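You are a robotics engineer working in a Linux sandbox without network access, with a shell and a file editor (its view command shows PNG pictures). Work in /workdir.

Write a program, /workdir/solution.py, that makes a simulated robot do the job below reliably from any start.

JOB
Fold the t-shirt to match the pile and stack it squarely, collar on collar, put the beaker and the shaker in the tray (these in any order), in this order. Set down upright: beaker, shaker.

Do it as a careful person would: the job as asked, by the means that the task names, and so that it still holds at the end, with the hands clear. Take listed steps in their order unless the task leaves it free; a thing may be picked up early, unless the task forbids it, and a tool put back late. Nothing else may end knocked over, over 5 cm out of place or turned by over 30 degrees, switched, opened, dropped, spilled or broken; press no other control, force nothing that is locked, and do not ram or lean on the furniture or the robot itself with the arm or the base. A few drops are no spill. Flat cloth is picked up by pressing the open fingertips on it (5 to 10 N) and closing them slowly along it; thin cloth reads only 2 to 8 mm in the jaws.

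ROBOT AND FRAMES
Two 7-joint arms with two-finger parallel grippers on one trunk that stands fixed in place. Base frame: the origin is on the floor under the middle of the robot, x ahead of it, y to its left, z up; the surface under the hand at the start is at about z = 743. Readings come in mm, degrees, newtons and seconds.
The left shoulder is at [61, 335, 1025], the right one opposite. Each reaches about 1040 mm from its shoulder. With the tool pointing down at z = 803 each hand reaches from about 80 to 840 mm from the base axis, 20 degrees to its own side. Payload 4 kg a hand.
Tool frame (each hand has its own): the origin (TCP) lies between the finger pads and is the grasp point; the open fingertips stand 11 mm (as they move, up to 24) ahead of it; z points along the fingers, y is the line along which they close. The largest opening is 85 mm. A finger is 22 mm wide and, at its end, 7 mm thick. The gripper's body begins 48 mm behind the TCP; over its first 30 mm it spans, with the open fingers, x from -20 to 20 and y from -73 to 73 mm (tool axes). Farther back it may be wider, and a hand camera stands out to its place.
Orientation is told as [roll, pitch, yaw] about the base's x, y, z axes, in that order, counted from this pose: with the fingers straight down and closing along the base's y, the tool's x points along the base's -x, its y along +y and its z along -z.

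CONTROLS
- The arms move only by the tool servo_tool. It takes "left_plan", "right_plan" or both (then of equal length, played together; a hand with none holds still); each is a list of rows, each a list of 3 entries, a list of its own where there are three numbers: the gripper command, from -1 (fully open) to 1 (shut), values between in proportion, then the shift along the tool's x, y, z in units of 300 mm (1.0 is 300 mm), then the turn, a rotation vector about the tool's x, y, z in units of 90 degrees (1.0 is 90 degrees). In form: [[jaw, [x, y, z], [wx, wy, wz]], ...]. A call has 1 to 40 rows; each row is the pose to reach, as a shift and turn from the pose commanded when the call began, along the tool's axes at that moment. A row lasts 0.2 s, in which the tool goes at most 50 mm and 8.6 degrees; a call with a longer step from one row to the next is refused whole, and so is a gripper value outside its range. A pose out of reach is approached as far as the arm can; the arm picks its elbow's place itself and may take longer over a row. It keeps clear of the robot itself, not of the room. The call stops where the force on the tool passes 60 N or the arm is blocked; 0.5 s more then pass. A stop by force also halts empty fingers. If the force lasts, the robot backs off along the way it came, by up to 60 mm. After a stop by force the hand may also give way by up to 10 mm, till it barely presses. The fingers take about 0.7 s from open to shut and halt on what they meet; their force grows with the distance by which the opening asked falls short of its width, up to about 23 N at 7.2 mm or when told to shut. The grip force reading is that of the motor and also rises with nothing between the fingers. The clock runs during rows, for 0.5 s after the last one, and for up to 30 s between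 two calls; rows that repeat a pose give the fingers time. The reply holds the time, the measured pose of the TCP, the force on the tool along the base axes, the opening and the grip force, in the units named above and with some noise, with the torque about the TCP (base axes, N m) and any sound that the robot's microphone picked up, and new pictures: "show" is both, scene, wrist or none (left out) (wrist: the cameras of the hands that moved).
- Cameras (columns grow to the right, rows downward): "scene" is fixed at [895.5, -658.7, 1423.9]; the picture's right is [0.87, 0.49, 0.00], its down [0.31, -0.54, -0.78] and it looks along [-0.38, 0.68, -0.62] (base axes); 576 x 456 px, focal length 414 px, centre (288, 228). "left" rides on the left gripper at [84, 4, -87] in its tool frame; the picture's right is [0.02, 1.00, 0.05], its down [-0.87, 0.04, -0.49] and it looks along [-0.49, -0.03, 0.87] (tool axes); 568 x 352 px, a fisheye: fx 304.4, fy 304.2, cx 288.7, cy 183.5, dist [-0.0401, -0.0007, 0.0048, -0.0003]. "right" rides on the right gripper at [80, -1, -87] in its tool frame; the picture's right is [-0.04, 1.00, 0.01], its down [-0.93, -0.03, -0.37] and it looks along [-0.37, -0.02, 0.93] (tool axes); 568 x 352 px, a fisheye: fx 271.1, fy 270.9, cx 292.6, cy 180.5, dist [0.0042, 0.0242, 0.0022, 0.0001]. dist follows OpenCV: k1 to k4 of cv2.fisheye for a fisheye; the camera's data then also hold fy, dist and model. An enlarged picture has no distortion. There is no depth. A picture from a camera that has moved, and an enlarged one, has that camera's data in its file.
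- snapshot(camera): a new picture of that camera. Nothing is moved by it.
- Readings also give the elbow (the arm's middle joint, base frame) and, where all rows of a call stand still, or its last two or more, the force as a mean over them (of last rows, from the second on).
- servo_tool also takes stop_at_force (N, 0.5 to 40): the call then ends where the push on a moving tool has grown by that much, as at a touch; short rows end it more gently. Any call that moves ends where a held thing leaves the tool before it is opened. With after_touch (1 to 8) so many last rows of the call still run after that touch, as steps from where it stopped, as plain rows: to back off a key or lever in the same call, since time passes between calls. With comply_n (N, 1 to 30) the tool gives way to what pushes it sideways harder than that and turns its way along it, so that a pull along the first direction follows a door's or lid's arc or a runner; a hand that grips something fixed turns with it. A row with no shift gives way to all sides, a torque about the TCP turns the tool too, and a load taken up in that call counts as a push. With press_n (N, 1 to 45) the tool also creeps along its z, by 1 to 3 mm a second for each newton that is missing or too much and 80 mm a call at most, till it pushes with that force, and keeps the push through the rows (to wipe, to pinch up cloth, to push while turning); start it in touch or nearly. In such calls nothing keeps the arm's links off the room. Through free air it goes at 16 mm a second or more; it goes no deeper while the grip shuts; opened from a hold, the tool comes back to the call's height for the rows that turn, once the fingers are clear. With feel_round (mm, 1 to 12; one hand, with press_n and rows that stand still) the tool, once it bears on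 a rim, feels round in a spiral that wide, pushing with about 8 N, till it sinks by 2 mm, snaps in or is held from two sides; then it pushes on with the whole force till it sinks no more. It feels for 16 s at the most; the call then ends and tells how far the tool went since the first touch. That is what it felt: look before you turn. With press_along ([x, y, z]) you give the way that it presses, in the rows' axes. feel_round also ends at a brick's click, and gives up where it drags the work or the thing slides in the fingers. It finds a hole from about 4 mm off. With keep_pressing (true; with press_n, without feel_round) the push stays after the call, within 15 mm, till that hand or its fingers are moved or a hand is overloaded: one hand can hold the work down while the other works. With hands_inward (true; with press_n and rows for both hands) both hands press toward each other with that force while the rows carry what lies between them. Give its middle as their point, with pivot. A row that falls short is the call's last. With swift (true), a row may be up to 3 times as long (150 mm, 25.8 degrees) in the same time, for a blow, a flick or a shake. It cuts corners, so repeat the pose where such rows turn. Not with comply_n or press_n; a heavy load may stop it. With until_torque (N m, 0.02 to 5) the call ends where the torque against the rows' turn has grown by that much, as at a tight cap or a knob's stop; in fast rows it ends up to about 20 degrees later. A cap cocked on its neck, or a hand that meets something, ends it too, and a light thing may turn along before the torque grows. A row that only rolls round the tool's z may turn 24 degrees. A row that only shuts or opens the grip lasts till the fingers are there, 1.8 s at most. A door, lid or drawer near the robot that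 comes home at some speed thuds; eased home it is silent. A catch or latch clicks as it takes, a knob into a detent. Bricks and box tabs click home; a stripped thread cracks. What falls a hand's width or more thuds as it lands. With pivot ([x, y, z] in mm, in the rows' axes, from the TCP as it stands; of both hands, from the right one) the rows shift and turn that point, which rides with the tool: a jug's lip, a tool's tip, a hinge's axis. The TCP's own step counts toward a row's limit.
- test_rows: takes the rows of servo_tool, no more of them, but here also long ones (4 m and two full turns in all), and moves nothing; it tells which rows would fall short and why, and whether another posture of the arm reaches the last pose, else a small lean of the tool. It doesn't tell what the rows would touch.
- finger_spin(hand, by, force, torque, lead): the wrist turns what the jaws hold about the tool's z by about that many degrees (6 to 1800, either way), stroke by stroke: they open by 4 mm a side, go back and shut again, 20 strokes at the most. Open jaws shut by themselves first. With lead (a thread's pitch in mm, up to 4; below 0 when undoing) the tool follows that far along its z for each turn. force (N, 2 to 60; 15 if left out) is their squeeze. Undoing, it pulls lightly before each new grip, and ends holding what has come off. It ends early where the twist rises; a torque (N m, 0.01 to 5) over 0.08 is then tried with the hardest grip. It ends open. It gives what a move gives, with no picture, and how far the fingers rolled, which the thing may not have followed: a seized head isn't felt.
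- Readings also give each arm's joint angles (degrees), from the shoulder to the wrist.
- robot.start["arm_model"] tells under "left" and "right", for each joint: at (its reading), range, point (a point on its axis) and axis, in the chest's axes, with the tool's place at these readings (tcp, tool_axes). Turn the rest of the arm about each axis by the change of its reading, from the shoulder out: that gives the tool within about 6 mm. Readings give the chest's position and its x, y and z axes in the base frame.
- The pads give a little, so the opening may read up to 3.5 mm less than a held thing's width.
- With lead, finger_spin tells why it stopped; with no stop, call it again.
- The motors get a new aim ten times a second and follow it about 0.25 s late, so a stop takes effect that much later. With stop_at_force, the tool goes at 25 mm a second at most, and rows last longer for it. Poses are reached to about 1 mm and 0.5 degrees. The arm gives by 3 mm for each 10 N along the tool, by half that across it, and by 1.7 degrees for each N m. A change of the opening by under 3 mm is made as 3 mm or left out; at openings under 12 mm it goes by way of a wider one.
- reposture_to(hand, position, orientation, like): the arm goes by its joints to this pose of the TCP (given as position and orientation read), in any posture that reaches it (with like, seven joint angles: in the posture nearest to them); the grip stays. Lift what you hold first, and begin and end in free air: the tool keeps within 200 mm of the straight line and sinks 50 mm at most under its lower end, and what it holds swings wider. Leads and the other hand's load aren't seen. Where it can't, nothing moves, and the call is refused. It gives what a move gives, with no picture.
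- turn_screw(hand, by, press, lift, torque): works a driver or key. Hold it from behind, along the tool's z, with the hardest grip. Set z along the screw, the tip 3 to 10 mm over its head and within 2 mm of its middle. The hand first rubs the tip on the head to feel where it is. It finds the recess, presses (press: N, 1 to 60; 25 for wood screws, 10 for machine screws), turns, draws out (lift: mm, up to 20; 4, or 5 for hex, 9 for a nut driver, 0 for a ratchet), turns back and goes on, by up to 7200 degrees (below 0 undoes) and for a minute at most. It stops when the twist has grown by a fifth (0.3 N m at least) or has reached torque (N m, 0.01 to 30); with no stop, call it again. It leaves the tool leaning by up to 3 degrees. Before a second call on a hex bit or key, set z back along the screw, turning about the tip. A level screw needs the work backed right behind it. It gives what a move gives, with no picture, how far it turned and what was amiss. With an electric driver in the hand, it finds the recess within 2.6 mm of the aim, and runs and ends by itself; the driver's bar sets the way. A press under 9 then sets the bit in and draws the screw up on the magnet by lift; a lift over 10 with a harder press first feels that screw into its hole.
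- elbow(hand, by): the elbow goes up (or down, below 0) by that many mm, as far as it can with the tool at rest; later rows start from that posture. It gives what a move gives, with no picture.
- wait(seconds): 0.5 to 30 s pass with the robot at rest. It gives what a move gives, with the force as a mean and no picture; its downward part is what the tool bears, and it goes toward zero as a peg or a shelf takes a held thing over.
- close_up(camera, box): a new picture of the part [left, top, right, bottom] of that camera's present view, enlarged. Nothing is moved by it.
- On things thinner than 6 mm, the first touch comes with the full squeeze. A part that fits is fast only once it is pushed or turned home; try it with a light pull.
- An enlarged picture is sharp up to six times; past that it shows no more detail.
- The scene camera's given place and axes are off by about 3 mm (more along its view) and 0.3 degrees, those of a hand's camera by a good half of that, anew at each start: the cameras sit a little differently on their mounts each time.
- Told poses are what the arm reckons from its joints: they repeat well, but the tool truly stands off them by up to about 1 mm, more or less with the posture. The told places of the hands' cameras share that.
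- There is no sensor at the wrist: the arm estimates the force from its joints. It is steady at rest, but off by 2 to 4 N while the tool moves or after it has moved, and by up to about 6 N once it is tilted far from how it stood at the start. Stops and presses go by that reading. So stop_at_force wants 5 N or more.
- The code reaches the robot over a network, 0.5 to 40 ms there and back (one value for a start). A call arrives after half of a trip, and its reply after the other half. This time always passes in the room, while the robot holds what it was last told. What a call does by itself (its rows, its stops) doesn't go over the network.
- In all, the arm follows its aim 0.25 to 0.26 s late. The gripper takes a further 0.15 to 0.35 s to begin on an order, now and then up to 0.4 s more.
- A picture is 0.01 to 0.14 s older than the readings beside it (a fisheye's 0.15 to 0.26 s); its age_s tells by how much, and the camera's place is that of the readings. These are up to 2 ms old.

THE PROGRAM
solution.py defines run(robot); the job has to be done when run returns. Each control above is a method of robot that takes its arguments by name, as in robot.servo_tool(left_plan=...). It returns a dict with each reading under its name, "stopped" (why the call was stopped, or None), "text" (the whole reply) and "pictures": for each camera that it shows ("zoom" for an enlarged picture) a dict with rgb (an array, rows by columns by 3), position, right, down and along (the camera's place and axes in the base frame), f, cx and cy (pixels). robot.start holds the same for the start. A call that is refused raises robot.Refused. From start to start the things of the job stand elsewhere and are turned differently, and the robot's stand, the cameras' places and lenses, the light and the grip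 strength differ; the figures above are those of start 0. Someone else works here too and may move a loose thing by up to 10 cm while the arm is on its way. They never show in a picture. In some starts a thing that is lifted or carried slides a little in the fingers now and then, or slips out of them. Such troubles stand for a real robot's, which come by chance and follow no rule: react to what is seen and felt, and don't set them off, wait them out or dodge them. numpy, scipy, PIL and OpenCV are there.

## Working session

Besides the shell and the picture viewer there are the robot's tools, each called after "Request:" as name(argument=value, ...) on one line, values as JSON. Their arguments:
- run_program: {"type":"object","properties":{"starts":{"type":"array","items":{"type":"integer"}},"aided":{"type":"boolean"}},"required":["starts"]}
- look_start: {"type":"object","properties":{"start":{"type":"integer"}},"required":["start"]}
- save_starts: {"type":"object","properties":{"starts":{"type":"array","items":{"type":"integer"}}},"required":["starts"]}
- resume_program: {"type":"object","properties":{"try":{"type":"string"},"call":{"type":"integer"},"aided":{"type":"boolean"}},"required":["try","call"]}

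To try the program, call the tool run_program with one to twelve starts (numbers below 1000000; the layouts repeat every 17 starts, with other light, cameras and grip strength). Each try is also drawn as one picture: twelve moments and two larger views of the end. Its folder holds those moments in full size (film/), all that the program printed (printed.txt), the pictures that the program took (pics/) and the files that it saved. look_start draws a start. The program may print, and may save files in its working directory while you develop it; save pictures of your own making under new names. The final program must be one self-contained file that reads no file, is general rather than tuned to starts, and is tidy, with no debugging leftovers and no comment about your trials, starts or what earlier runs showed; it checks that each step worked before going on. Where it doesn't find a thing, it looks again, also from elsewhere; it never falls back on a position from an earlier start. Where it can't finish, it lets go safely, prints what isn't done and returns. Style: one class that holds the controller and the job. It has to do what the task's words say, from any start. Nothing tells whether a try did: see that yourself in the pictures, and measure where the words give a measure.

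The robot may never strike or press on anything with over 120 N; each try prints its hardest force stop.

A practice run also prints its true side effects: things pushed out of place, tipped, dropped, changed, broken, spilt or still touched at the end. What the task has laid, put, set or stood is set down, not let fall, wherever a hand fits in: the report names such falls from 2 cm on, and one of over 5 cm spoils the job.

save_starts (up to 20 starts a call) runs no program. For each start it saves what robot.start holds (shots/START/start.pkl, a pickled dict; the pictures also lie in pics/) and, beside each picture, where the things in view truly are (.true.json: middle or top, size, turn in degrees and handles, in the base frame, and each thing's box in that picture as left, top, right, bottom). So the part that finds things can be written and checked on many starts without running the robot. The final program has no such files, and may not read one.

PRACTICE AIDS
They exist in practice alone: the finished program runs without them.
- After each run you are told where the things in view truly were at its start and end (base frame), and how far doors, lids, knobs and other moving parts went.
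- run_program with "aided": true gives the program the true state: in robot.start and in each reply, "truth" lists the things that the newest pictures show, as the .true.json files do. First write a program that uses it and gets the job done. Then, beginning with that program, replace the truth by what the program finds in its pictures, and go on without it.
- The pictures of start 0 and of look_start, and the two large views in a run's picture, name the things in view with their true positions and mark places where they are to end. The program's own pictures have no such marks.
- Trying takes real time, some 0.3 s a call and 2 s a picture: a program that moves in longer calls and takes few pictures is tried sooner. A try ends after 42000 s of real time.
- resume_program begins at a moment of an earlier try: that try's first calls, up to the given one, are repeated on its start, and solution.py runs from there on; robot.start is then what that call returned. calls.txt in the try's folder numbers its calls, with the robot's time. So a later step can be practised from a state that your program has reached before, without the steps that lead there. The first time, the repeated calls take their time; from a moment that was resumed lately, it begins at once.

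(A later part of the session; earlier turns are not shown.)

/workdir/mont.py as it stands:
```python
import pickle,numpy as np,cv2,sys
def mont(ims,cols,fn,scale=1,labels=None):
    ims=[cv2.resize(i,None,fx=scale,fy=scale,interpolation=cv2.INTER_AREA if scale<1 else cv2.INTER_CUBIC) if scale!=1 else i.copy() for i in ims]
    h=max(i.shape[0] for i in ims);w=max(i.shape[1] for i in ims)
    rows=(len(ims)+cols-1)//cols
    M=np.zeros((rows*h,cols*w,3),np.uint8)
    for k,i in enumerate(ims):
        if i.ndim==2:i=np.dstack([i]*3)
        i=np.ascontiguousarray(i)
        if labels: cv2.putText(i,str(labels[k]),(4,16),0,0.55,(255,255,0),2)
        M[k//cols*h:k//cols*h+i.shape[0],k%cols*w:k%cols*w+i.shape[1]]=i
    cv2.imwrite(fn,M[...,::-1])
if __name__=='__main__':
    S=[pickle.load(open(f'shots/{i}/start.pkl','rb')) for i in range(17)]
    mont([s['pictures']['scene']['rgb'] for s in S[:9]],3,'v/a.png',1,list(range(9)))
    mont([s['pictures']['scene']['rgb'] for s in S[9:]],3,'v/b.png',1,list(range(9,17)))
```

```bash
cd /workdir && cat src/60_fold.py && cat st.py && cat base.py
```

```text
    # ------------------------------------------------------------------ folding and stacking

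    def fold_sides(self, shirt, match):
        """Turn both sleeves and sides onto the back, till the shirt is as wide as the pile; returns that strip."""
        neck, angle, half = match["neck"], match["angle"], self.pile["width"] / 2
        for _ in range(5):
            border = turned(shirt["outline"] - neck, -angle)
            side = max((1, -1), key=lambda side: np.sum(side * border[:, 1] > half + 25))
            folds = [neck + turned(fold * (1, side), angle) for fold in self.side_folds(border * [1, side], half)]
            if not folds:
                break
            across = side * heading(angle + 90)
            try:
                self.fold_over(folds, across)
                neck = neck + 0.4 * PINCH * across  # closing fingers draw the cloth toward them
            except Trouble as trouble:
                self.report(trouble)
            shirt = self.see_shirt(middle(shirt["mask"]), 320)
            strip = squared(shirt["mask"], angle)
            if strip["width"] < self.pile["width"] + 24:
                if self.is_even(strip):
                    return strip
                break
            border, normals = ring(shirt["outline"], 6)
            neck, angle = settle_guess(cKDTree(border), normals, neck, angle)
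            if sample(shirt["mask"], neck + turned(FABRIC[np.abs(FABRIC[:, 1]) < half - 30], angle)).mean() < 0.92:
                break
        raise Trouble("the shirt's sides did not fold straight")

    def side_folds(self, border, half):
        """Where to pinch the sleeve and the hem that stand out on the left of a border, and where to crease them."""
        sleeve = border[(border[:, 0] > SHOULDER[0] + 20) & (border[:, 0] < CUFF[0] + 15)]
        skirt = border[border[:, 0] > 0.75 * HEM[0]]
        skirt = skirt[np.abs(skirt[:, 0] - skirt[skirt.sum(1).argmax(), 0] + 20) < 4]
        folds = []
        for part, allowance in ((sleeve, 10), (skirt, 3)):
            (place, tip), opposite = part[part[:, 1].argmax()], -part[:, 1].min()
            wanted = half + (0.7 * (half - 2 - opposite) if abs(opposite - half) < 30 else 0)
            if tip > wanted + 24:
                folds.append(np.array([(place, tip - BITE), (place, wanted + allowance)]))
        return folds

    def is_even(self, strip):
        """Whether the shirt with its sides folded is straight and at full length, with the neck in its middle."""
        border = cKDTree(turned(outline(strip["mask"]) - strip["centre"], -bearing(strip["axis"])))
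        necks = np.mgrid[-8:9:2, -44:45:2].reshape(2, -1).T - [strip["length"] / 2, 0]
        neck = necks[np.minimum(border.query(necks[:, None] + EDGE[ON_NECK])[0], 6).mean(1).argmin()]
        return (strip["width"] > self.pile["width"] - 16 and strip["length"] > 0.95 * HEM[0] and strip["fill"] > 0.82
                and abs(neck[1]) < 22)

    def fold_over(self, folds, across):
        """Pinch one or two places of a side and lead each in an arc over its crease."""
        arc, paths = np.linspace(0, np.pi, 13), []
        for grip, crease in folds:
            arm = distance(grip, crease)
            heights = 0.85 * arm * np.abs(np.sin(arc)) ** 1.5 + (self.WIPE + arm / 16) * arc / np.pi
            paths.append(np.c_[crease + np.outer(arm * np.cos(arc), across), heights,
                               np.full(len(arc), bearing(across) + 90), np.cos(arc)])
        poses = self.steer_hands([dict(zip(order, paths)) for order in permutations(HANDS)])
        self.carry_cloth(poses, -42 * across, rise=5)

    def end_grips(self, mask, axis, bite):
        """Two places to pinch side by side, that far inside the end of a folded shirt that an axis points from."""
        border = turned(outline(mask), -bearing(axis))
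        end = border[np.abs(border[:, 0] - border[:, 0].min() - 50) < 15, 1]
        ends = [(border[np.abs(border[:, 1] - side) < 8, 0], side)
                for side in (end.max() + end.min() + np.array([SPAN, -SPAN])) / 2]
        ends = [(rim[rim < border[:, 0].min() + 50], side) for rim, side in ends]
        if not all(len(rim) for rim, _ in ends):
            raise Trouble("the folded shirt is too narrow")
        return turned([(np.median(rim) + bite, side) for rim, side in ends], bearing(axis))

    def fold_across(self, strip):
        """Bring the hem over onto the shoulders."""
        centre, axis, length, gap = strip["centre"], strip["axis"], strip["length"], self.ACROSS
        grips = self.end_grips(strip["mask"], -axis, gap / 2 - 3)
        way = centre + (1.5 * gap + self.STAIR - length / 2) * axis - grips.mean(0)
        arm, line = np.linalg.norm(way) / 2, (bearing(mirrored(grips[0] - grips[1], 0, axis)), SPAN - 4)
        stations = [(grips.mean(0) + share * way, height, *line)
                    for share, height in ((0.25, 0.65 * arm), (0.5, 0.85 * arm), (0.75, 0.55 * arm), (1, 18))]
        poses = self.steer_hands(self.swings(grips, [axis] * 2, stations, [-axis] * 2))
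        self.carry_cloth(poses, -(gap + 15) * axis, gap, self.RISE)

    def turn_onto(self, folded, level, goal, top):
        """Lift the folded shirt from a level by its shoulders and hem, and lay it turned over on a goal at another.

        The fold touches down first and is not drawn along, for it would take the pile's top shirt with it.
        """
        axis, gap = folded["axis"], np.interp(folded["length"] - HEM[0] / 2, (12, 26), (58, 76))
        grips = self.end_grips(folded["mask"], -axis, gap / 2 - 2)
        held = turned(grips - folded["centre"], -bearing(axis)) - [gap / 2, 0]
        goals = goal["centre"] + turned(held * [1, -1] + [self.ONWARD, 0], bearing(goal["axis"]))
        hanging, line = folded["length"] / 2 + held[:, 0].mean(), (bearing(goals[0] - goals[1]), distance(*goals))
        high = max(level, top) + hanging + 25
        stations = [(grips.mean(0) - share * hanging * axis, height, bearing(grips[0] - grips[1]), line[1])
                    for share, height in ((0.4, level + 0.6 * hanging), (0.75, high))]
        stations += [(goals.mean(0) - back * goal["axis"], height, *line)
                     for back, height in ((hanging, high), (hanging - 12, top + hanging - 10),
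                                          (0.45 * hanging, top + 0.55 * hanging), (22, top + 30), (0, top + 12))]
        poses = self.steer_hands(self.swings(grips, [axis] * 2, stations, [goal["axis"]] * 2, level))
        self.carry_cloth(poses, (gap + 15) * goal["axis"], gap, self.RISE + 4)

    def matches_pile(self, folded):
        """Whether a folded shirt is square and has the pile's size."""
        return max(abs(folded[size] - self.pile[size]) for size in ("length", "width")) < 22 and folded["fill"] > 0.85

    def lies_on_pile(self, folded):
        """Whether the stack is as neat as the pile was, with its print and its edges over the pile's."""
        return (self.matches_pile(folded) and distance(folded["print"], self.pile["print"]) < 20
                and clearance_map(self.pile["mask"])[folded["mask"]].max() < 18)

    def fold_and_stack(self):
        strip = self.fold_sides(*self.spread())
        self.fold_across(strip)
        self.stack({"centre": strip["centre"] - strip["length"] / 4 * strip["axis"], "axis": -strip["axis"]})

    def stack(self, place):
        """Lay the shirt that lies folded at a place on the pile; take it off again if it does not lie squarely."""
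        for _ in range(3):
            folded = squared(self.see_shirt(place["centre"], 220)["mask"], bearing(place["axis"]))
            if not self.matches_pile(folded):
                break
            self.go_home("left")
            self.find_pile()
            self.turn_onto(folded, 0, self.pile, self.pile_height)
            self.go_home("left")
            stack = self.see_folded(self.pile["centre"], self.pile_height + 15, bearing(self.pile["axis"]))
            if self.lies_on_pile(stack):
                del self.places["shirt"]
                return
            self.turn_onto(stack, self.pile_height, place, 0)
        raise Trouble("the folded shirt does not match the pile")

    # ------------------------------------------------------------------ the job

    def report(self, trouble):
        print(f"Trying again: {trouble}.")

    def persist(self, step, tries):
        """Do a step; when it goes wrong, let go, look at everything afresh and try it again."""
        for attempt in range(tries):
            try:
                if attempt:
                    self.set_gap(OPEN, *HANDS)
                    self.take_stock()
                    for name in CUPS:
                        self.stand_up(name)
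                step()
                return True
            except (Trouble, self.robot.Refused) as trouble:
                self.report(trouble)
        return False

# st.py RUN starts..: flat, strip, packet and stack of each start
import re,subprocess,sys
a=[]
for s in sys.argv[2:]:
    t=open(f'/workdir/runs/{sys.argv[1]}_start{s}/log.txt').read()
    a.append([f'{s}:'+(re.findall(r'DO '+k+r' (\d+)',t) or ['-1'])[-1] for k in ('fold_sides','fold_across','stack')]+[f'{s}:-1'])
subprocess.run(['python','mz.py',sys.argv[1],str(len(a)),'130',str(min(1.0,7/len(a)))]+[x[i] for i in range(4) for x in a])
class Base(Job):
    def report(s,t): log('TROUBLE',t)
    def measure_cup(s,view,name):
        c=Job.measure_cup(s,view,name); t=s.robot.truth.get(name)
        if t: log('CUP',name,c and (I(c[0]-t['centre'][:2]),I(2*c[1]-t['size'][0])),t['tilt'])
        return c
    def cup_top(s,h,name):
        r=Job.cup_top(s,h,name); t=s.robot.truth.get(name); log('TOP',s.robot.n,name,r is not None and t and I(r-t['centre'][:2]),t and t['tilt']); return r
    def see_lying(s,h,name):
        r=Job.see_lying(s,h,name); t=s.robot.truth.get(name); log('LYING',s.robot.n,name,r and round(r),t and (I(s.cups[name]-t['centre'][:2]),t['tilt'],t['yaw'],I(t['centre']))); return r
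    def tray_below(s,h):
        r=Job.tray_below(s,h); log('TRAY',s.robot.n,r); return r
    def keep(s,rgb,mask,printed,lines=()):
        t=s.robot.truth.get('teal t-shirt'); m=t['own_corners']+[t['neck']] if t else []
        save_map(f'map{s.robot.n:03}',rgb*1.15,m,lines)
        np.savez_compressed(f'see{s.robot.n:03}.npz',mask=mask,printed=printed,truth=m,frame=[s.origin,s.ahead,s.lane()],z=s.table_z)
    def see_shirt(s,*a,**k):
        r=Job.see_shirt(s,*a,**k); v=r['views']
        use=v[0]['seen']&(((GRID-middle(r['mask']))@s.along>0)|~v[-1]['seen'])
        s.keep(np.where(use[...,None],v[0]['rgb'],v[-1]['rgb']),r['mask'],r['printed'])
        log('SEE',s.robot.n,'area',r['mask'].sum()*4,'rect',I(rectangle(r['outline'])[2:]))
        return r
    def see_folded(s,place,level,*a,**k):
        r=Job.see_folded(s,place,level,*a,**k)
        if _sys._getframe(1).f_code.co_name!='find_pile': s.keep(r['view']['rgb'],r['mask'],r['mask'],[outline(s.pile['mask'])])
        log('FOLDED',s.robot.n,I(r['centre']),round(bearing(r['axis']),1),I([r['length'],r['width']]),round(r['fill'],3),'print',I(turned(r['print']-r['centre'],-bearing(r['axis']))),*(['on pile',I(turned(r['print']-s.pile['print'],-bearing(r['axis']))),round(clearance_map(s.pile['mask'])[r['mask']].max())] if level>30 else []))
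        t=s.robot.truth.get('teal t-shirt')
        if t and len(a): log('INSIDE',I(turned(np.array(t['own_corners']+[t['neck']])[:,:2]-r['centre'],-bearing(r['axis']))))
        return r
    def let_go(s,*a,**k):
        if _sys._getframe(1).f_code.co_name=='carry_cloth':
            for h in k: s.robot.snapshot(camera=h)
        return Job.let_go(s,*a,**k)
    def judge(s):
        c,a=s.pile['centre'],bearing(s.pile['axis'])
        try:
            s.travel(right=s.within_reach('right',pose(c+turned((-40,190),a),s.table_z+110,a-80,75,gap=OPEN)))
            s.look('right',c,170); s.move(right=changed(s.at['right'],up=100)); s.approach('right',pose(c,0,gap=OPEN))
        except Exception as e: log('no side view',e)
        t,p=s.robot.truth.get('teal t-shirt'),s.robot.truth.get('folded teal t-shirt')
        if t: log('RESULT',I(turned(np.array(t['corners']+[t['neck']])[:,:2]-s.true_pile['centre'][:2],-s.true_pile['yaw']-90)),'top',t['top_z']-s.true_pile['foot_top_z'][1])
    def survey(s):
        Job.survey(s); s.true_pile=s.robot.truth.get('folded teal t-shirt')
    def matches_pile(s,f):
        t=s.robot.truth.get('teal t-shirt')
        if 'view' not in f: log('DO stack',s.robot.n,I([f['length'],f['width'],100*f['fill']]),round(wrap(bearing(f['axis'])-bearing(s.ahead),180)),'\n INSIDE',t and I(turned(np.array(t['own_corners']+[t['neck']])[:,:2]-f['centre'],-bearing(f['axis']))))
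        return Job.matches_pile(s,f)
    def is_even(s,f):
        r=Job.is_even(s,f); log('NOTE strip',I([f['length'],f['width'],100*f['fill']]),r); return r
    def lies_on_pile(s,f):
        r=Job.lies_on_pile(s,f); log('NOTE piled',I([f['length'],f['width'],100*f['fill']]),I(turned(f['print']-s.pile['print'],-bearing(f['axis']))),round(clearance_map(s.pile['mask'])[f['mask']].max()),r); return r
def _trace(name):
    def wrapped(s,*a,**k):
        log('DO',name,s.robot.n,*[round(x['score'],2) for x in a if isinstance(x,dict) and 'score' in x],*(['S' if EDGE[a[1][0][0]][0]<200 else 'H',round(a[2]-bearing(s.ahead)),a[3]] if name=='plan_lay' else []))
        return getattr(Job,name)(s,*a,**k)
    setattr(Base,name,wrapped)
for _n in ('plan_lay','draw_out','fold_sides','fold_over','fold_across','fill_tray'): _trace(_n)
```

```bash
cd /workdir && cat src/00_head.py src/20_motion.py
```

```text
"""Fold a crumpled t-shirt onto its pile, then stand the beaker and the shaker in the tray.

Lengths are in mm and angles in degrees, in the base frame. A hand's pose is the vector
[x, y, z, turn, lean, roll, gap] of its fingertips. With all angles zero the fingers point
down and close along y, with the camera on the far side; turn is about the vertical, lean
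tips the fingers toward the camera's side and roll tips them along their closing line.
"""
from itertools import permutations, product

import cv2
import numpy as np
from scipy import ndimage
from scipy.sparse import coo_matrix
from scipy.sparse.csgraph import dijkstra
from scipy.spatial import cKDTree
from scipy.spatial.distance import cdist
from scipy.spatial.transform import Rotation

HANDS = ("left", "right")
SIDE = {"left": 1, "right": -1}
OTHER = {"left": "right", "right": "left"}
X, Y, Z, TURN, LEAN, ROLL, GAP = range(7)
OPEN = 85.0                 # widest opening of the jaws
TIP = 24.0                  # shut fingertips ahead of the TCP
TABLE_GUESS = 743.0         # told height of the table, refined by touch
DEPTH = 600.0               # how far beyond the table's near edge the hands may work
CELL = 2.0                  # cell size of the maps of the table
MAP_ORIGIN = np.array([100.0, -1000.0])
MAP_SHAPE = (550, 1000)
PINCH = 26.0                # opening with which an edge of the cloth is pinched
BITE = 10.0                 # how far inside the cloth's edge the middle of such a pinch lies
PAD = 12.0                  # how far behind the fingertips a cup is held
GRIP_SHARE = 0.76           # at what share of its height a standing cup is held
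LYING_SHARE = 0.6           # and one that has fallen over
CUP_LIFT = 40.0             # how high a cup is carried: over the tray's rim, and so that it would fall clear of the fingers
CUPS = {"beaker": 2.0, "shaker": 2.9}  # each cup's height over its radius
# Half the outline of the flat shirt: how far below the collar's tips, how far from its middle line.
HALF_SHIRT = np.array([(13, 0), (10, 35), (0, 54), (33, 130), (68, 185), (132, 243), (190, 200), (187, 155),
                       (434, 152), (434, 0)], float)
SHOULDER, CUFF, HEM, CHEST = np.array([52.0, 160.0]), HALF_SHIRT[5], HALF_SHIRT[8], np.array([135.0, 0.0])
SPAN = 152.0                # how far apart the hands hold the folded shirt
# Radii of the balls that enclose an upper arm, its forearm, the hand and the hand's camera.
ARM_RADII = np.array([38] * 3 + [58] * 5 + [50] * 4 + [30])


class Trouble(Exception):
    """A step did not work out."""


def unit(vector):
    return np.asarray(vector, float) / (np.linalg.norm(vector) + 1e-9)


def heading(angle):
    return np.array([np.cos(np.radians(angle)), np.sin(np.radians(angle))])


def bearing(vector):
    return float(np.degrees(np.arctan2(vector[1], vector[0])))


def left_of(vector):
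    return np.array([-vector[1], vector[0]])


def wrap(angle, period=360.0):
    return (angle + period / 2) % period - period / 2


def distance(a, b):
    return float(np.linalg.norm(np.subtract(a, b)))


def pose(xy, z, turn=0.0, lean=0.0, roll=0.0, gap=0.0):
    return np.array([xy[0], xy[1], z, turn, lean, roll, gap], float)


def changed(old, xy=None, z=None, turn=None, lean=None, roll=None, gap=None, up=0.0):
    """A copy of a pose with some of its entries replaced."""
    new = np.array(old, float)
    if xy is not None:
        new[:2] = xy
    for index, value in ((Z, z), (TURN, turn), (LEAN, lean), (ROLL, roll), (GAP, gap)):
        if value is not None:
            new[index] = value
    new[Z] += up
    return new


def tool_axes(at):
    angles = at[..., TURN:GAP] * [1, -1, 1]
    return Rotation.from_euler("ZYX", angles, degrees=True).as_matrix() * [1, -1, -1]


def spins(angles):
    return Rotation.from_rotvec(np.outer(angles, [0, 0, 1]), degrees=True)


SPINS = spins(range(0, 360, 10))
UPRIGHT_HOLDS = Rotation.from_euler("ZY", list(product(range(0, 360, 10), range(0, -46, -15))), degrees=True)


def to_cells(points):
    return (np.asarray(points, float)[..., :2] - MAP_ORIGIN) / CELL


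def to_points(cells):
    return np.asarray(cells, float) * CELL + MAP_ORIGIN


def sample(layer, points):
    """The values of a map at points of the table."""
    cells = np.clip(np.rint(to_cells(points)).astype(int), 0, np.array(MAP_SHAPE) - 1)
    return layer[cells[..., 0], cells[..., 1]]


def disc(radius):
    size = 2 * int(round(radius / CELL)) + 1
    return cv2.getStructuringElement(cv2.MORPH_ELLIPSE, (size, size))


def morph(mask, operation, radius):
    return cv2.morphologyEx(mask.astype(np.uint8), operation, disc(radius)) > 0


def blobs(mask, least_area):
    """The connected parts of a map that cover at least that area, largest first."""
    count, labels, stats, _ = cv2.connectedComponentsWithStats(mask.astype(np.uint8))
    areas = stats[:, cv2.CC_STAT_AREA] * CELL ** 2
    return [labels == k for k in sorted(range(1, count), key=lambda k: -areas[k])
            if areas[k] >= least_area]


def outline(mask):
    """The outer border of a map's largest part, counter-clockwise seen from above."""
    contours, _ = cv2.findContours(mask.astype(np.uint8), cv2.RETR_EXTERNAL, cv2.CHAIN_APPROX_NONE)
    return to_points(max(contours, key=cv2.contourArea)[:, 0, ::-1])


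def middle(mask):
    return to_points(np.argwhere(mask).mean(0))


GRID = to_points(np.moveaxis(np.indices(MAP_SHAPE), 0, -1)).astype(np.float32)


def project(picture, points):
    """Pixel columns and rows of base-frame points in a pinhole or fisheye picture."""
    axes = np.array([picture["right"], picture["down"], picture["along"]], np.float32)
    local = (points - np.asarray(picture["position"], np.float32)) @ axes.T
    x, y, z = np.moveaxis(local, -1, 0)
    if picture.get("model") == "fisheye":
        radius = np.hypot(x, y) + 1e-6
        angle = np.arctan2(radius, z)
        scale = angle * np.polyval(np.float32([*picture["dist"][::-1], 1]), angle ** 2) / radius
    else:
        scale = 1 / np.maximum(z, 1e-3)
    columns = picture["cx"] - 0.5 + picture["f"] * x * scale
    rows = picture["cy"] - 0.5 + picture.get("fy", picture["f"]) * y * scale
    return np.where(z > 1, columns, -9).astype(np.float32), rows.astype(np.float32)


class Job:
    """The controller of both arms and the steps of the job."""

    def __init__(self, robot):
        self.robot = robot
        self.reading = robot.start
        self.table_z, self.settled = TABLE_GUESS, True
        self.at = {hand: self.measured_pose(hand) for hand in HANDS}
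        chest = np.array(robot.start["chest position"])
        model = robot.start["arm_model"]
        self.shoulder = {hand: chest + [*model[hand]["point"][0][:2], 0] for hand in HANDS}
        joints = np.array(model["left"]["point"])
        self.upper_arm = distance(joints[1], joints[3])
        self.forearm = distance(joints[3], joints[5])
        self.hand_length = distance(joints[5], model["left"]["tcp"]) + TIP
        self.mount = {}
        for hand in HANDS:
            (tcp, axes), camera = self.measured_frame(hand), robot.start["pictures"][hand]
            self.mount[hand] = {key: axes.T @ camera[key] for key in ("right", "down", "along")}
            self.mount[hand]["position"] = axes.T @ (camera["position"] - tcp)
        self.table = (np.abs(GRID[..., 0] - 620) < 180) & (np.abs(GRID[..., 1]) < 400)
        self.origin, self.ahead, self.along = np.array([250.0, 0.0]), heading(0), heading(90)
        self.ends = self.pile = self.pile_height = None
        self.chance = np.random.default_rng(0)
        self.places, self.cups, self.radii = {}, {}, dict.fromkeys(CUPS, 27.0)

    # ------------------------------------------------------------------ motion

    def measured_frame(self, hand):
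        """The TCP and the tool's axes as last read."""
        turn = Rotation.from_euler("xyz", self.reading[hand + "_orientation"], degrees=True)
        return np.array(self.reading[hand + "_position"], float), turn.as_matrix() * [-1, 1, -1]

    def measured_pose(self, hand):
        tcp, axes = self.measured_frame(hand)
        turn, lean, roll = Rotation.from_matrix(axes * [1, -1, -1]).as_euler("ZYX", degrees=True)
        return np.array([*(tcp + TIP * axes[:, 2]), turn, -lean, roll, self.gap(hand)])

    def gap(self, hand):
        return self.reading[hand + "_finger_gap"]

    def force(self, hand):
        return np.array(self.reading[hand + "_force"], float)

    def azimuth(self, hand, xy):
        return bearing(np.subtract(xy[:2], self.shoulder[hand][:2]))

    def joints_for(self, hand, at):
        """Joint angles of the elbow-up posture for poses, and how far they are from full stretch."""
        axes = tool_axes(at)
        x, y, z = (at[..., :3] - self.hand_length * axes[..., 2] - self.shoulder[hand]).T
        span, a, b = np.sqrt(x * x + y * y + z * z), self.upper_arm, self.forearm
        bend = np.arccos(np.clip((span ** 2 - a * a - b * b) / (2 * a * b), -1, 1))
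        rise = np.arccos(np.clip((span ** 2 + a * a - b * b) / (2 * a * span), -1, 1))
        swing, pitch = np.arctan2(y, x), np.arccos(z / span) - rise
        forearm = Rotation.from_euler("ZY", np.stack([swing, pitch + bend], -1))
        local = forearm.inv().as_matrix() @ (axes * [-1, -1, 1])
        twist = np.arctan2(local[..., 1, 2], local[..., 0, 2])
        spin = np.arctan2(local[..., 2, 1], -local[..., 2, 0])
        flex = np.arccos(np.clip(local[..., 2, 2], -1, 1))
        over = (flex < np.pi / 4) & (np.abs(twist) > np.pi / 2)
        twist, spin = (SIDE[hand] * wrap(angle + np.pi * over, 2 * np.pi) for angle in (twist, spin))
        joints = [-SIDE[hand] * swing, pitch, 0 * bend, bend, twist, np.where(over, -flex, flex), spin]
        return np.degrees(joints), a + b - span

    def ease(self, hand, at):
        """Least margin of poses to the arm's limits, in degrees or the like; below 0: out of reach."""
        joints, slack = self.joints_for(hand, at)
        return np.min([(slack - 12) / 3, 141 - joints[3], 125 - abs(joints[4]), 113 - joints[5],
                       165 - abs(joints[6])], axis=0)

    def arm_balls(self, hand, poses):
        """The centres of the balls that enclose an arm, for each of several poses."""
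        axes, (swing, pitch) = tool_axes(poses), np.radians(self.joints_for(hand, poses)[0][:2])
        upper = [np.sin(pitch) * np.cos(swing), -SIDE[hand] * np.sin(pitch) * np.sin(swing), np.cos(pitch)]
        *arm, elbow = (self.shoulder[hand] + share * self.upper_arm * np.transpose(upper)
                       for share in (0.52, 0.66, 0.8, 1))
        wrist, body = (poses[:, :3] - back * axes[..., 2] for back in (self.hand_length, 70))
        camera = poses[:, :3] + axes @ (self.mount[hand]["position"] - [0, 0, TIP + 10])
        return np.stack([*arm, *np.linspace(elbow, wrist, 5), *np.linspace(wrist, body, 5)[1:], camera], 1)

    def steer(self, hand, path, obstacles, least_lean):
        """Cost and poses of leading pinched cloth along rows of x, y, height, edge and side.

        Edge is the bearing of the held edge, and side goes from 1 to -1 where the cloth is turned
        over. The hand closes about across that edge, turns with it so as not to twist it, leans as
        little and as steadily as it can and keeps clear of the other arm's balls.
        """
        turns, leans = np.mgrid[-160:161:10, least_lean:76:7.5].reshape(2, -1)
        turns += 10 * round(self.azimuth(hand, path[0]) / 10) + wrap(path[0, 3], 10)
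        poses = np.zeros((len(path), len(turns), 7))
        poses[..., :3], poses[..., TURN], poses[..., LEAN] = path[:, None, :3], turns, leans
        poses[..., :2] += (heading(turns) * np.minimum(leans / 4, 5)).T
        poses[..., Z] += self.table_z + 11 * np.sin(np.radians(leans))
        ease = np.array([self.ease(hand, row) for row in poses])
        for row, margins, balls in zip(poses, ease, obstacles):
            apart = (cdist(self.arm_balls(hand, row).reshape(-1, 3), balls) - ARM_RADII).min(1)
            margins[:] = np.minimum(margins, (apart.reshape(len(row), -1) - ARM_RADII).min(1) / 8)
        weight = np.r_[1, np.full(len(path) - 2, 1 / len(path)), 1][:, None]
        strain = weight * (leans * (1 + (leans > 50)) / 2 + np.abs(turns - turns.mean()) / 30)
        strain += np.maximum(4 - ease, 0) * np.where(ease < 1, 400, 1)
        steps = ((turns - turns[:, None]) ** 2 + (leans - leans[:, None]) ** 2) / 200
        nearby = np.argsort(steps, axis=1)[:, :21]
        step_costs, plans = np.take_along_axis(steps, nearby, 1), []
        askews = wrap(turns - path[0, 3], 180)
        first_costs = strain[0] + askews ** 2 / 60
        for first in np.argsort(first_costs - leans / 3)[:70]:
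            wanted = turns[first] + path[:, 3:4] - path[0, 3] + askews[first] * (path[:, 4:] - 1)
            costs = strain + weight * ((turns - wanted) ** 2 + (leans - leans[first]) ** 2) / 60
            costs[1:] += weight[1:] * np.maximum(leans[first] - leans, 0) / 2.5
            totals = [np.where(np.arange(len(turns)) == first, first_costs, np.inf)]
            for cost in costs[1:]:
                totals.append(cost + (totals[-1][nearby] + step_costs).min(1))
            plans.append(totals)
        totals = min(plans, key=lambda totals: totals[-1].min())
        states = [totals[-1].argmin()]
        for total in totals[-2::-1]:
            states.append(nearby[states[-1]][(total[nearby[states[-1]]] + step_costs[states[-1]]).argmin()])
        best = poses[np.arange(len(path)), states[::-1]]
        best[1:-1, TURN:GAP] = (best[:-2] + 2 * best[1:-1] + best[2:])[:, TURN:GAP] / 4
        best[:, :2] = path[:, :2] + heading(best[:, TURN]).T * min(best[0, LEAN] / 4, 5)  # held by the pads' lower corner
        return totals[-1].min(), best

    def steer_hands(self, choices):
        """The poses for the cheapest of several choices of a path per hand, or None."""
        plans = []
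        for choice, least_lean in product(choices, (0, 22.5, 37.5)):
            for order in permutations(choice):
                other, count = OTHER[order[0]], len(choice[order[0]])
                spots = choice[other][:, :3] + [0, 0, self.table_z + 90] if other in choice else np.zeros((count, 3))
                obstacles, total, poses = np.repeat(spots[:, None], len(ARM_RADII), 1), 0, {}
                for hand, lean in zip(order, (least_lean, 0)):
                    cost, poses[hand] = self.steer(hand, choice[hand], obstacles, lean)
                    obstacles, total = self.arm_balls(hand, poses[hand]), total + cost
                if total < 1000:
                    plans.append((total + 20 * max(10 - self.room_above(poses), 0), poses))
        return min(plans, key=lambda plan: plan[0])[1] if plans else None

    def room_above(self, poses):
        """The least gap between the arms as they come down to their first poses and rise from their last."""
        if len(poses) < 2:
            return np.inf
        balls = [self.arm_balls(hand, np.array([changed(path[end], up=60) for end in (0, -1)]))
                 for hand, path in poses.items()]
        return min((cdist(a, b) - ARM_RADII - ARM_RADII[:, None]).min() for a, b in zip(*balls))

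    def move(self, speed=240.0, spin=42.0, **options):
        """Lead the hands through lists of poses (left=..., right=...), in step with each other.

        Other options go to servo_tool. Returns why the move was stopped, or None.
        """
        paths = {hand: np.vstack([self.at[hand], options.pop(hand)])
                 for hand in HANDS if hand in options}
        rows = {hand: [] for hand in paths}
        for leg in range(max(len(path) for path in paths.values()) - 1):
            ends = {hand: path[np.minimum([leg, leg + 1], len(path) - 1)]
                    for hand, path in paths.items()}
            seconds = 0.1
            for first, last in ends.values():
                turn, lean, roll = np.abs(last - first)[TURN:GAP]
                angle = np.hypot(turn + roll, lean)
                way = distance(first[:3], last[:3]) + TIP * np.radians(angle)
                seconds = max(seconds, way / speed, angle / spin)
            count = int(np.ceil(seconds / 0.2 - 1e-6))
            for hand, (first, last) in ends.items():
                rows[hand] += list(np.linspace(first, last, count + 1)[1:])
        if speed > 245 or spin > 42:
            options["swift"] = True
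        while any(rows.values()):
            count = min(self.rows_in_one_call(hand, poses) for hand, poses in rows.items())
            stopped = self.play({hand: poses[:count] for hand, poses in rows.items()}, **options)
            if stopped or not all(self.arrived(hand, poses[count - 1]) for hand, poses in rows.items()):
                return stopped
            rows = {hand: poses[count:] for hand, poses in rows.items()}
        return None

    def rows_in_one_call(self, hand, poses):
        turned = np.abs(np.array(poses[:40]) - self.at[hand])[:, TURN:GAP].sum(1)
        return int(np.argmax(turned > 170)) if turned.max() > 170 else len(turned)

    def play(self, rows, **options):
        """One call of servo_tool through the given poses."""
        for hand, poses in rows.items():
            axes = tool_axes(self.at[hand])
            tcp = self.at[hand][:3] - TIP * axes[:, 2]
            plan = []
            for at in poses:
                goal = tool_axes(at)
                shift = axes.T @ (at[:3] - TIP * goal[:, 2] - tcp)
                turn = Rotation.from_matrix(axes.T @ goal).as_rotvec(degrees=True)
                jaw = float(np.clip(1 - 2 * at[GAP] / OPEN, -1, 1))
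                plan.append([jaw, (shift / 300).tolist(), (turn / 90).tolist()])
            options[hand + "_plan"] = plan
        self.reading = self.robot.servo_tool(**options)
        stopped = self.reading["stopped"]
        if not stopped and options.get("swift") and any(
                distance(self.measured_pose(hand)[:3], poses[-1][:3]) > 6 for hand, poses in rows.items()):
            self.rest()  # a stretched arm overshoots for a moment
        for hand, poses in rows.items():
            self.note_pose(hand, poses[-1])
        return stopped

    def note_pose(self, hand, asked):
        """Take the measured pose as the hand's own, with the opening that was asked for."""
        at, self.settled = self.measured_pose(hand), False
        self.at[hand] = changed(at, turn=asked[TURN] + wrap(at[TURN] - asked[TURN]), gap=asked[GAP])

    def arrived(self, hand, goal):
        miss = self.at[hand] - goal
        return np.linalg.norm(miss[:3]) < 8 and np.abs(miss[TURN:GAP]).max() < 4

    def reposture(self, hand, goal):
        """Go to a pose by the joints, into the elbow-up posture."""
        axes = tool_axes(goal)
        angles = Rotation.from_matrix(axes * [-1, 1, -1]).as_euler("xyz", degrees=True)
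        try:
            self.reading = self.robot.reposture_to(
                hand=hand, position=(goal[:3] - TIP * axes[:, 2]).tolist(),
                orientation=angles.tolist(), like=self.joints_for(hand, goal)[0].tolist())
        except self.robot.Refused:
            return False
        self.note_pose(hand, changed(goal, gap=self.at[hand][GAP]))
        return self.arrived(hand, goal)

    def rest(self, seconds=0.5):
        self.reading = self.robot.wait(seconds=seconds)
        self.settled = True

    def within_reach(self, hand, at, most_lean=90):
        """The pose with its lean changed no more than the arm needs, or None."""
        for lean in sorted(range(0, most_lean + 1, 5), key=lambda lean: abs(lean - at[LEAN])):
            if self.ease(hand, changed(at, lean=lean)) > 2:
                return changed(at, lean=lean)
        return None

    def travel(self, clear=150.0, **goals):
        """Bring empty hands to poses, keeping that far above the table on the way."""
        paths = {hand: np.array([self.above(hand, self.at[hand], clear), self.above(hand, goal, clear), goal])
                 for hand, goal in goals.items()}
        needed = [any(self.at[hand][Z] < path[0][Z] - 5 for hand, path in paths.items()),
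                  any(path[2][Z] < path[1][Z] for path in paths.values()), True]
        self.move(speed=450, spin=110, **{hand: path[needed] for hand, path in paths.items()})
        for attempt in range(3):
            short = {hand: goal for hand, goal in goals.items() if not self.arrived(hand, goal)}
            for hand, goal in short.items():
                if attempt:
                    self.move(**{hand: self.above(hand, self.at[hand], 200)})
                    self.approach(hand, goal)
                self.move(**{hand: [self.above(hand, goal, clear), goal]})
        for hand, goal in goals.items():
            drift = self.reading[hand + "_joint angles"][0] - self.joints_for(hand, goal)[0][0]
            if abs(drift) > 40 and self.at[hand][Z] > self.table_z + 160:
                self.reposture(hand, goal)
            if not self.arrived(hand, goal):
                raise Trouble(f"the {hand} hand does not get to its place")

    def approach(self, hand, goal):
        """Bring a raised hand over a pose in the elbow-up posture, or beside it if the other arm is in the way."""
        for aside in (0, 120, 240):
            if self.reposture(hand, self.above(hand, changed(goal, goal[:2] + aside * SIDE[hand] * self.along), 170)):
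                return

    def above(self, hand, at, height):
        """The pose raised to at least that height, and drawn in if that lies beyond the arm's stretch."""
        at = changed(at, z=max(at[Z], self.table_z + height))
        excess = max(12 - self.joints_for(hand, at)[1], 0)
        return changed(at, at[:2] - 1.2 * excess * heading(self.azimuth(hand, at)))

    def home(self, hand):
        """The pose, out of the way, from which a hand's camera sees its half of the table."""
        return pose(self.spot(90, SIDE[hand] * 330), self.table_z + 520, lean=30, gap=OPEN)

    def go_home(self, *hands, shift=0):
        goals = {hand: changed(self.home(hand), self.home(hand)[:2] + shift) for hand in hands}
        self.travel(**{hand: self.within_reach(hand, goal) for hand, goal in goals.items()})

    def set_gap(self, gap, *hands):
        self.move(**{hand: changed(self.at[hand], gap=gap) for hand in hands})
```

```bash
cd /workdir && for s in 0 1 2 3 5 9 10 11 12 15 16; do echo "== $s"; grep -E "DO stack|FOLDED|INSIDE|DO fold_across|DO fold_sides|NOTE piled|RESULT" runs/020_start$s/log.txt | cut -c1-170 | head -14; done; cat mz.py
```

```text
== 0
FOLDED 23 [481,-284] 5.9 [229,189] 0.932 print [11,3]
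DO fold_sides 251 0.82
DO fold_across 279
DO stack 294 [223,187,91] 3 
 INSIDE [[94,-28],[101,47],[-10,1],[19,-23],[99,-9]]
FOLDED 298 [481,-284] 5.9 [229,189] 0.931 print [11,3]
FOLDED 313 [494,-292] 9.2 [222,191] 0.898 print [-6,15] on pile [-5,3] 21
INSIDE [[50,48],[102,-37],[-36,0],[-7,28],[64,25]]
NOTE piled [222,191,90] [-5,3] 21 False
DO stack 329 [211,191,85] 11 
 INSIDE [[85,-39],[104,45],[-25,3],[-12,-16],[91,-17]]
== 1
FOLDED 23 [544,-303] 8.9 [229,189] 0.927 print [10,3]
DO fold_sides 125 0.89
DO fold_across 154
DO stack 169 [221,192,92] -1 
 INSIDE [[103,-42],[103,46],[5,-43],[4,29],[100,9]]
FOLDED 173 [545,-304] 8.9 [229,189] 0.929 print [11,3]
FOLDED 187 [553,-305] 12.4 [226,194] 0.9 print [-20,0] on pile [-24,-6] 14
INSIDE [[45,55],[41,-52],[-10,44],[-12,-29],[53,-5]]
NOTE piled [226,194,90] [-24,-6] 14 False
DO stack 203 [275,246,74] 33 
 INSIDE [[5,-101],[41,8],[45,-36],[46,40],[121,2]]
== 2
FOLDED 23 [420,-380] -9.1 [228,188] 0.928 print [11,4]
DO fold_sides 202 0.77
DO fold_across 231
DO stack 245 [231,185,93] 5 
 INSIDE [[87,-22],[90,57],[10,-48],[10,46],[102,0]]
FOLDED 249 [420,-381] -9.3 [227,188] 0.93 print [11,3]
FOLDED 263 [421,-381] -8.9 [211,186] 0.94 print [-1,4] on pile [-11,1] 4
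INSIDE [[101,27],[95,-47],[-1,49],[10,-47],[82,3]]
NOTE piled [211,186,94] [-11,1] 4 True
RESULT [[-98,92],[-94,-91],[99,-87],[102,92],[80,2]] top 49.0
== 3
FOLDED 23 [435,-470] 0.9 [231,190] 0.936 print [10,3]
DO fold_sides 126 0.89
DO fold_across 154
DO stack 170 [217,195,93] 4 
 INSIDE [[105,-41],[102,40],[-37,5],[-27,6],[91,-2]]
FOLDED 176 [435,-470] 1.1 [231,190] 0.935 print [10,2]
RESULT [[-120,38],[-90,-108],[93,-93],[92,83],[-3,-86]] top 55.0
== 5
FOLDED 23 [571,-486] -0.4 [230,189] 0.944 print [9,3]
DO fold_sides 196 0.84
DO fold_sides 295 0.83
DO fold_across 323
DO stack 337 [233,205,92] 2 
 INSIDE [[82,-46],[83,73],[1,35],[26,46],[106,-6]]
FOLDED 342 [570,-486] -0.2 [232,188] 0.937 print [9,3]
FOLDED 357 [576,-495] 8.6 [223,210] 0.834 print [-17,1] on pile [-22,-11] 27
INSIDE [[87,52],[61,-62],[-29,-22],[-5,-38],[66,-4]]
NOTE piled [223,210,83] [-22,-11] 27 False
DO stack 373 [226,214,84] 5 
 INSIDE [[89,-51],[72,65],[-22,25],[19,41],[105,4]]
RESULT [[-77,534],[-46,371],[140,379],[91,579],[-73,452]] top -1.0
== 9
FOLDED 23 [571,-477] 12.6 [230,190] 0.932 print [11,3]
DO fold_sides 172 0.84
DO fold_across 200
DO stack 215 [237,193,92] 0 
 INSIDE [[87,-49],[92,47],[16,-38],[-13,17],[107,1]]
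FOLDED 220 [571,-477] 12.5 [230,190] 0.931 print [11,4]
FOLDED 236 [585,-486] 17.4 [215,195] 0.912 print [-7,-2] on pile [-8,-18] 24
INSIDE [[78,44],[81,-27],[-11,44],[-15,-21],[69,-10]]
NOTE piled [215,195,91] [-8,-18] 24 False
DO stack 251 [203,194,82] 5 
 INSIDE [[83,-33],[70,25],[-21,-39],[-39,22],[66,9]]
== 10
FOLDED 23 [543,-410] 7.1 [227,188] 0.933 print [11,3]
DO fold_sides 150 0.81
DO fold_across 180
DO stack 195 [228,193,93] -1 
 INSIDE [[90,-50],[90,38],[-8,48],[-9,-32],[104,-4]]
FOLDED 199 [543,-410] 7.0 [227,188] 0.933 print [11,3]
FOLDED 215 [545,-416] 16.6 [223,206] 0.856 print [-23,-8] on pile [-35,-16] 29
INSIDE [[66,51],[85,-47],[-37,-34],[-50,48],[59,-15]]
NOTE piled [223,206,86] [-35,-16] 29 False
DO stack 231 [200,203,81] 5 
 INSIDE [[77,-50],[87,48],[-32,31],[-43,-67],[75,22]]
== 11
FOLDED 23 [531,-266] 0.7 [227,186] 0.942 print [10,3]
DO fold_sides 250 0.78
DO fold_across 279
DO stack 294 [234,195,92] -7 
 INSIDE [[89,-58],[82,33],[36,-12],[-21,-16],[102,-3]]
FOLDED 298 [531,-265] 0.7 [227,186] 0.941 print [10,3]
FOLDED 312 [536,-267] 2.3 [211,196] 0.907 print [2,6] on pile [-4,1] 10
INSIDE [[82,57],[76,-24],[21,11],[-32,28],[76,-7]]
NOTE piled [211,196,91] [-4,1] 10 True
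RESULT [[-81,92],[-90,-92],[103,-85],[91,99],[79,-6]] top 52.0
== 12
FOLDED 23 [537,-190] 13.5 [231,190] 0.929 print [11,3]
DO fold_sides 224 0.8
DO fold_across 252
DO stack 268 [226,211,88] -10 
 INSIDE [[76,-51],[94,55],[16,-33],[-17,-27],[103,9]]
FOLDED 272 [537,-190] 13.6 [231,190] 0.93 print [10,3]
FOLDED 287 [546,-193] 15.1 [223,217] 0.894 print [-1,3] on pile [-4,-5] 21
INSIDE [[71,57],[96,-46],[17,22],[-18,7],[91,14]]
NOTE piled [223,217,89] [-4,-5] 21 False
DO stack 304 [223,216,86] -14 
 INSIDE [[63,-45],[77,54],[11,-14],[-27,-9],[103,-8]]
== 15
FOLDED 23 [538,-276] 4.4 [232,190] 0.93 print [11,3]
DO fold_sides 186 0.86
DO fold_across 215
DO stack 230 [237,195,90] -3 
 INSIDE [[89,-58],[88,35],[-13,-7],[-3,19],[102,-1]]
FOLDED 235 [538,-276] 4.4 [232,190] 0.93 print [11,2]
FOLDED 249 [539,-282] 10.3 [222,191] 0.9 print [-3,0] on pile [-15,-8] 14
INSIDE [[83,52],[93,-34],[-30,19],[-15,-8],[74,-13]]
NOTE piled [222,191,90] [-15,-8] 14 True
RESULT [[-91,80],[-92,-105],[103,-79],[94,93],[74,-11]] top 41.0
== 16
FOLDED 23 [424,-432] 8.0 [228,187] 0.929 print [11,3]
DO fold_sides 156 0.82
DO fold_across 185
DO stack 199 [236,189,92] 4 
 INSIDE [[74,-30],[91,29],[11,-42],[-2,7],[107,-2]]
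FOLDED 205 [424,-433] 7.9 [228,187] 0.929 print [10,4]
FOLDED 220 [439,-428] 11.7 [241,190] 0.914 print [21,5] on pile [26,3] 25
INSIDE [[81,24],[92,-29],[21,48],[14,-10],[105,0]]
NOTE piled [241,190,91] [26,3] 25 False
DO stack 235 [230,202,84] 1 
 INSIDE [[50,-23],[52,35],[-9,-41],[-14,14],[99,8]]
import sys,cv2,numpy as np,glob
from mont import mont
# mz.py RUN COLS HALF SCALE start:n ...   (n<0 counts from the end)
run,cols,h,sc=sys.argv[1],int(sys.argv[2]),int(sys.argv[3]),float(sys.argv[4]);ims=[];lab=[]
for a in sys.argv[5:]:
    s,n=a.split(':');L=sorted(glob.glob(f'runs/{run}_start{s}/map*.jpg'))
    try: f=L[int(n)] if int(n)<0 else [x for x in L if int(x[-7:-4])<=int(n)][-1]
    except IndexError: continue
    m=np.load(f.replace('map','see').replace('.jpg','.npz'))['mask'][::-1,::-1];p=np.argwhere(m);c=(p.min(0)+p.max(0))//2
    im=np.pad(cv2.imread(f)[...,::-1],((h,h),(h,h),(0,0)));ims.append(im[c[0]:c[0]+2*h,c[1]:c[1]+2*h]);lab.append(s+':'+f[-7:-4])
mont(ims,cols,'v/a.png',sc,lab)
```

```bash
cd /workdir && python mz.py 020 5 90 1.7 0:294 1:169 2:245 5:337 9:215 0:313 1:187 2:263 5:357 9:236 10:195 11:294 12:268 15:230 16:199 10:215 11:312 12:287 15:249 16:220
```

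```text
(no output)
```

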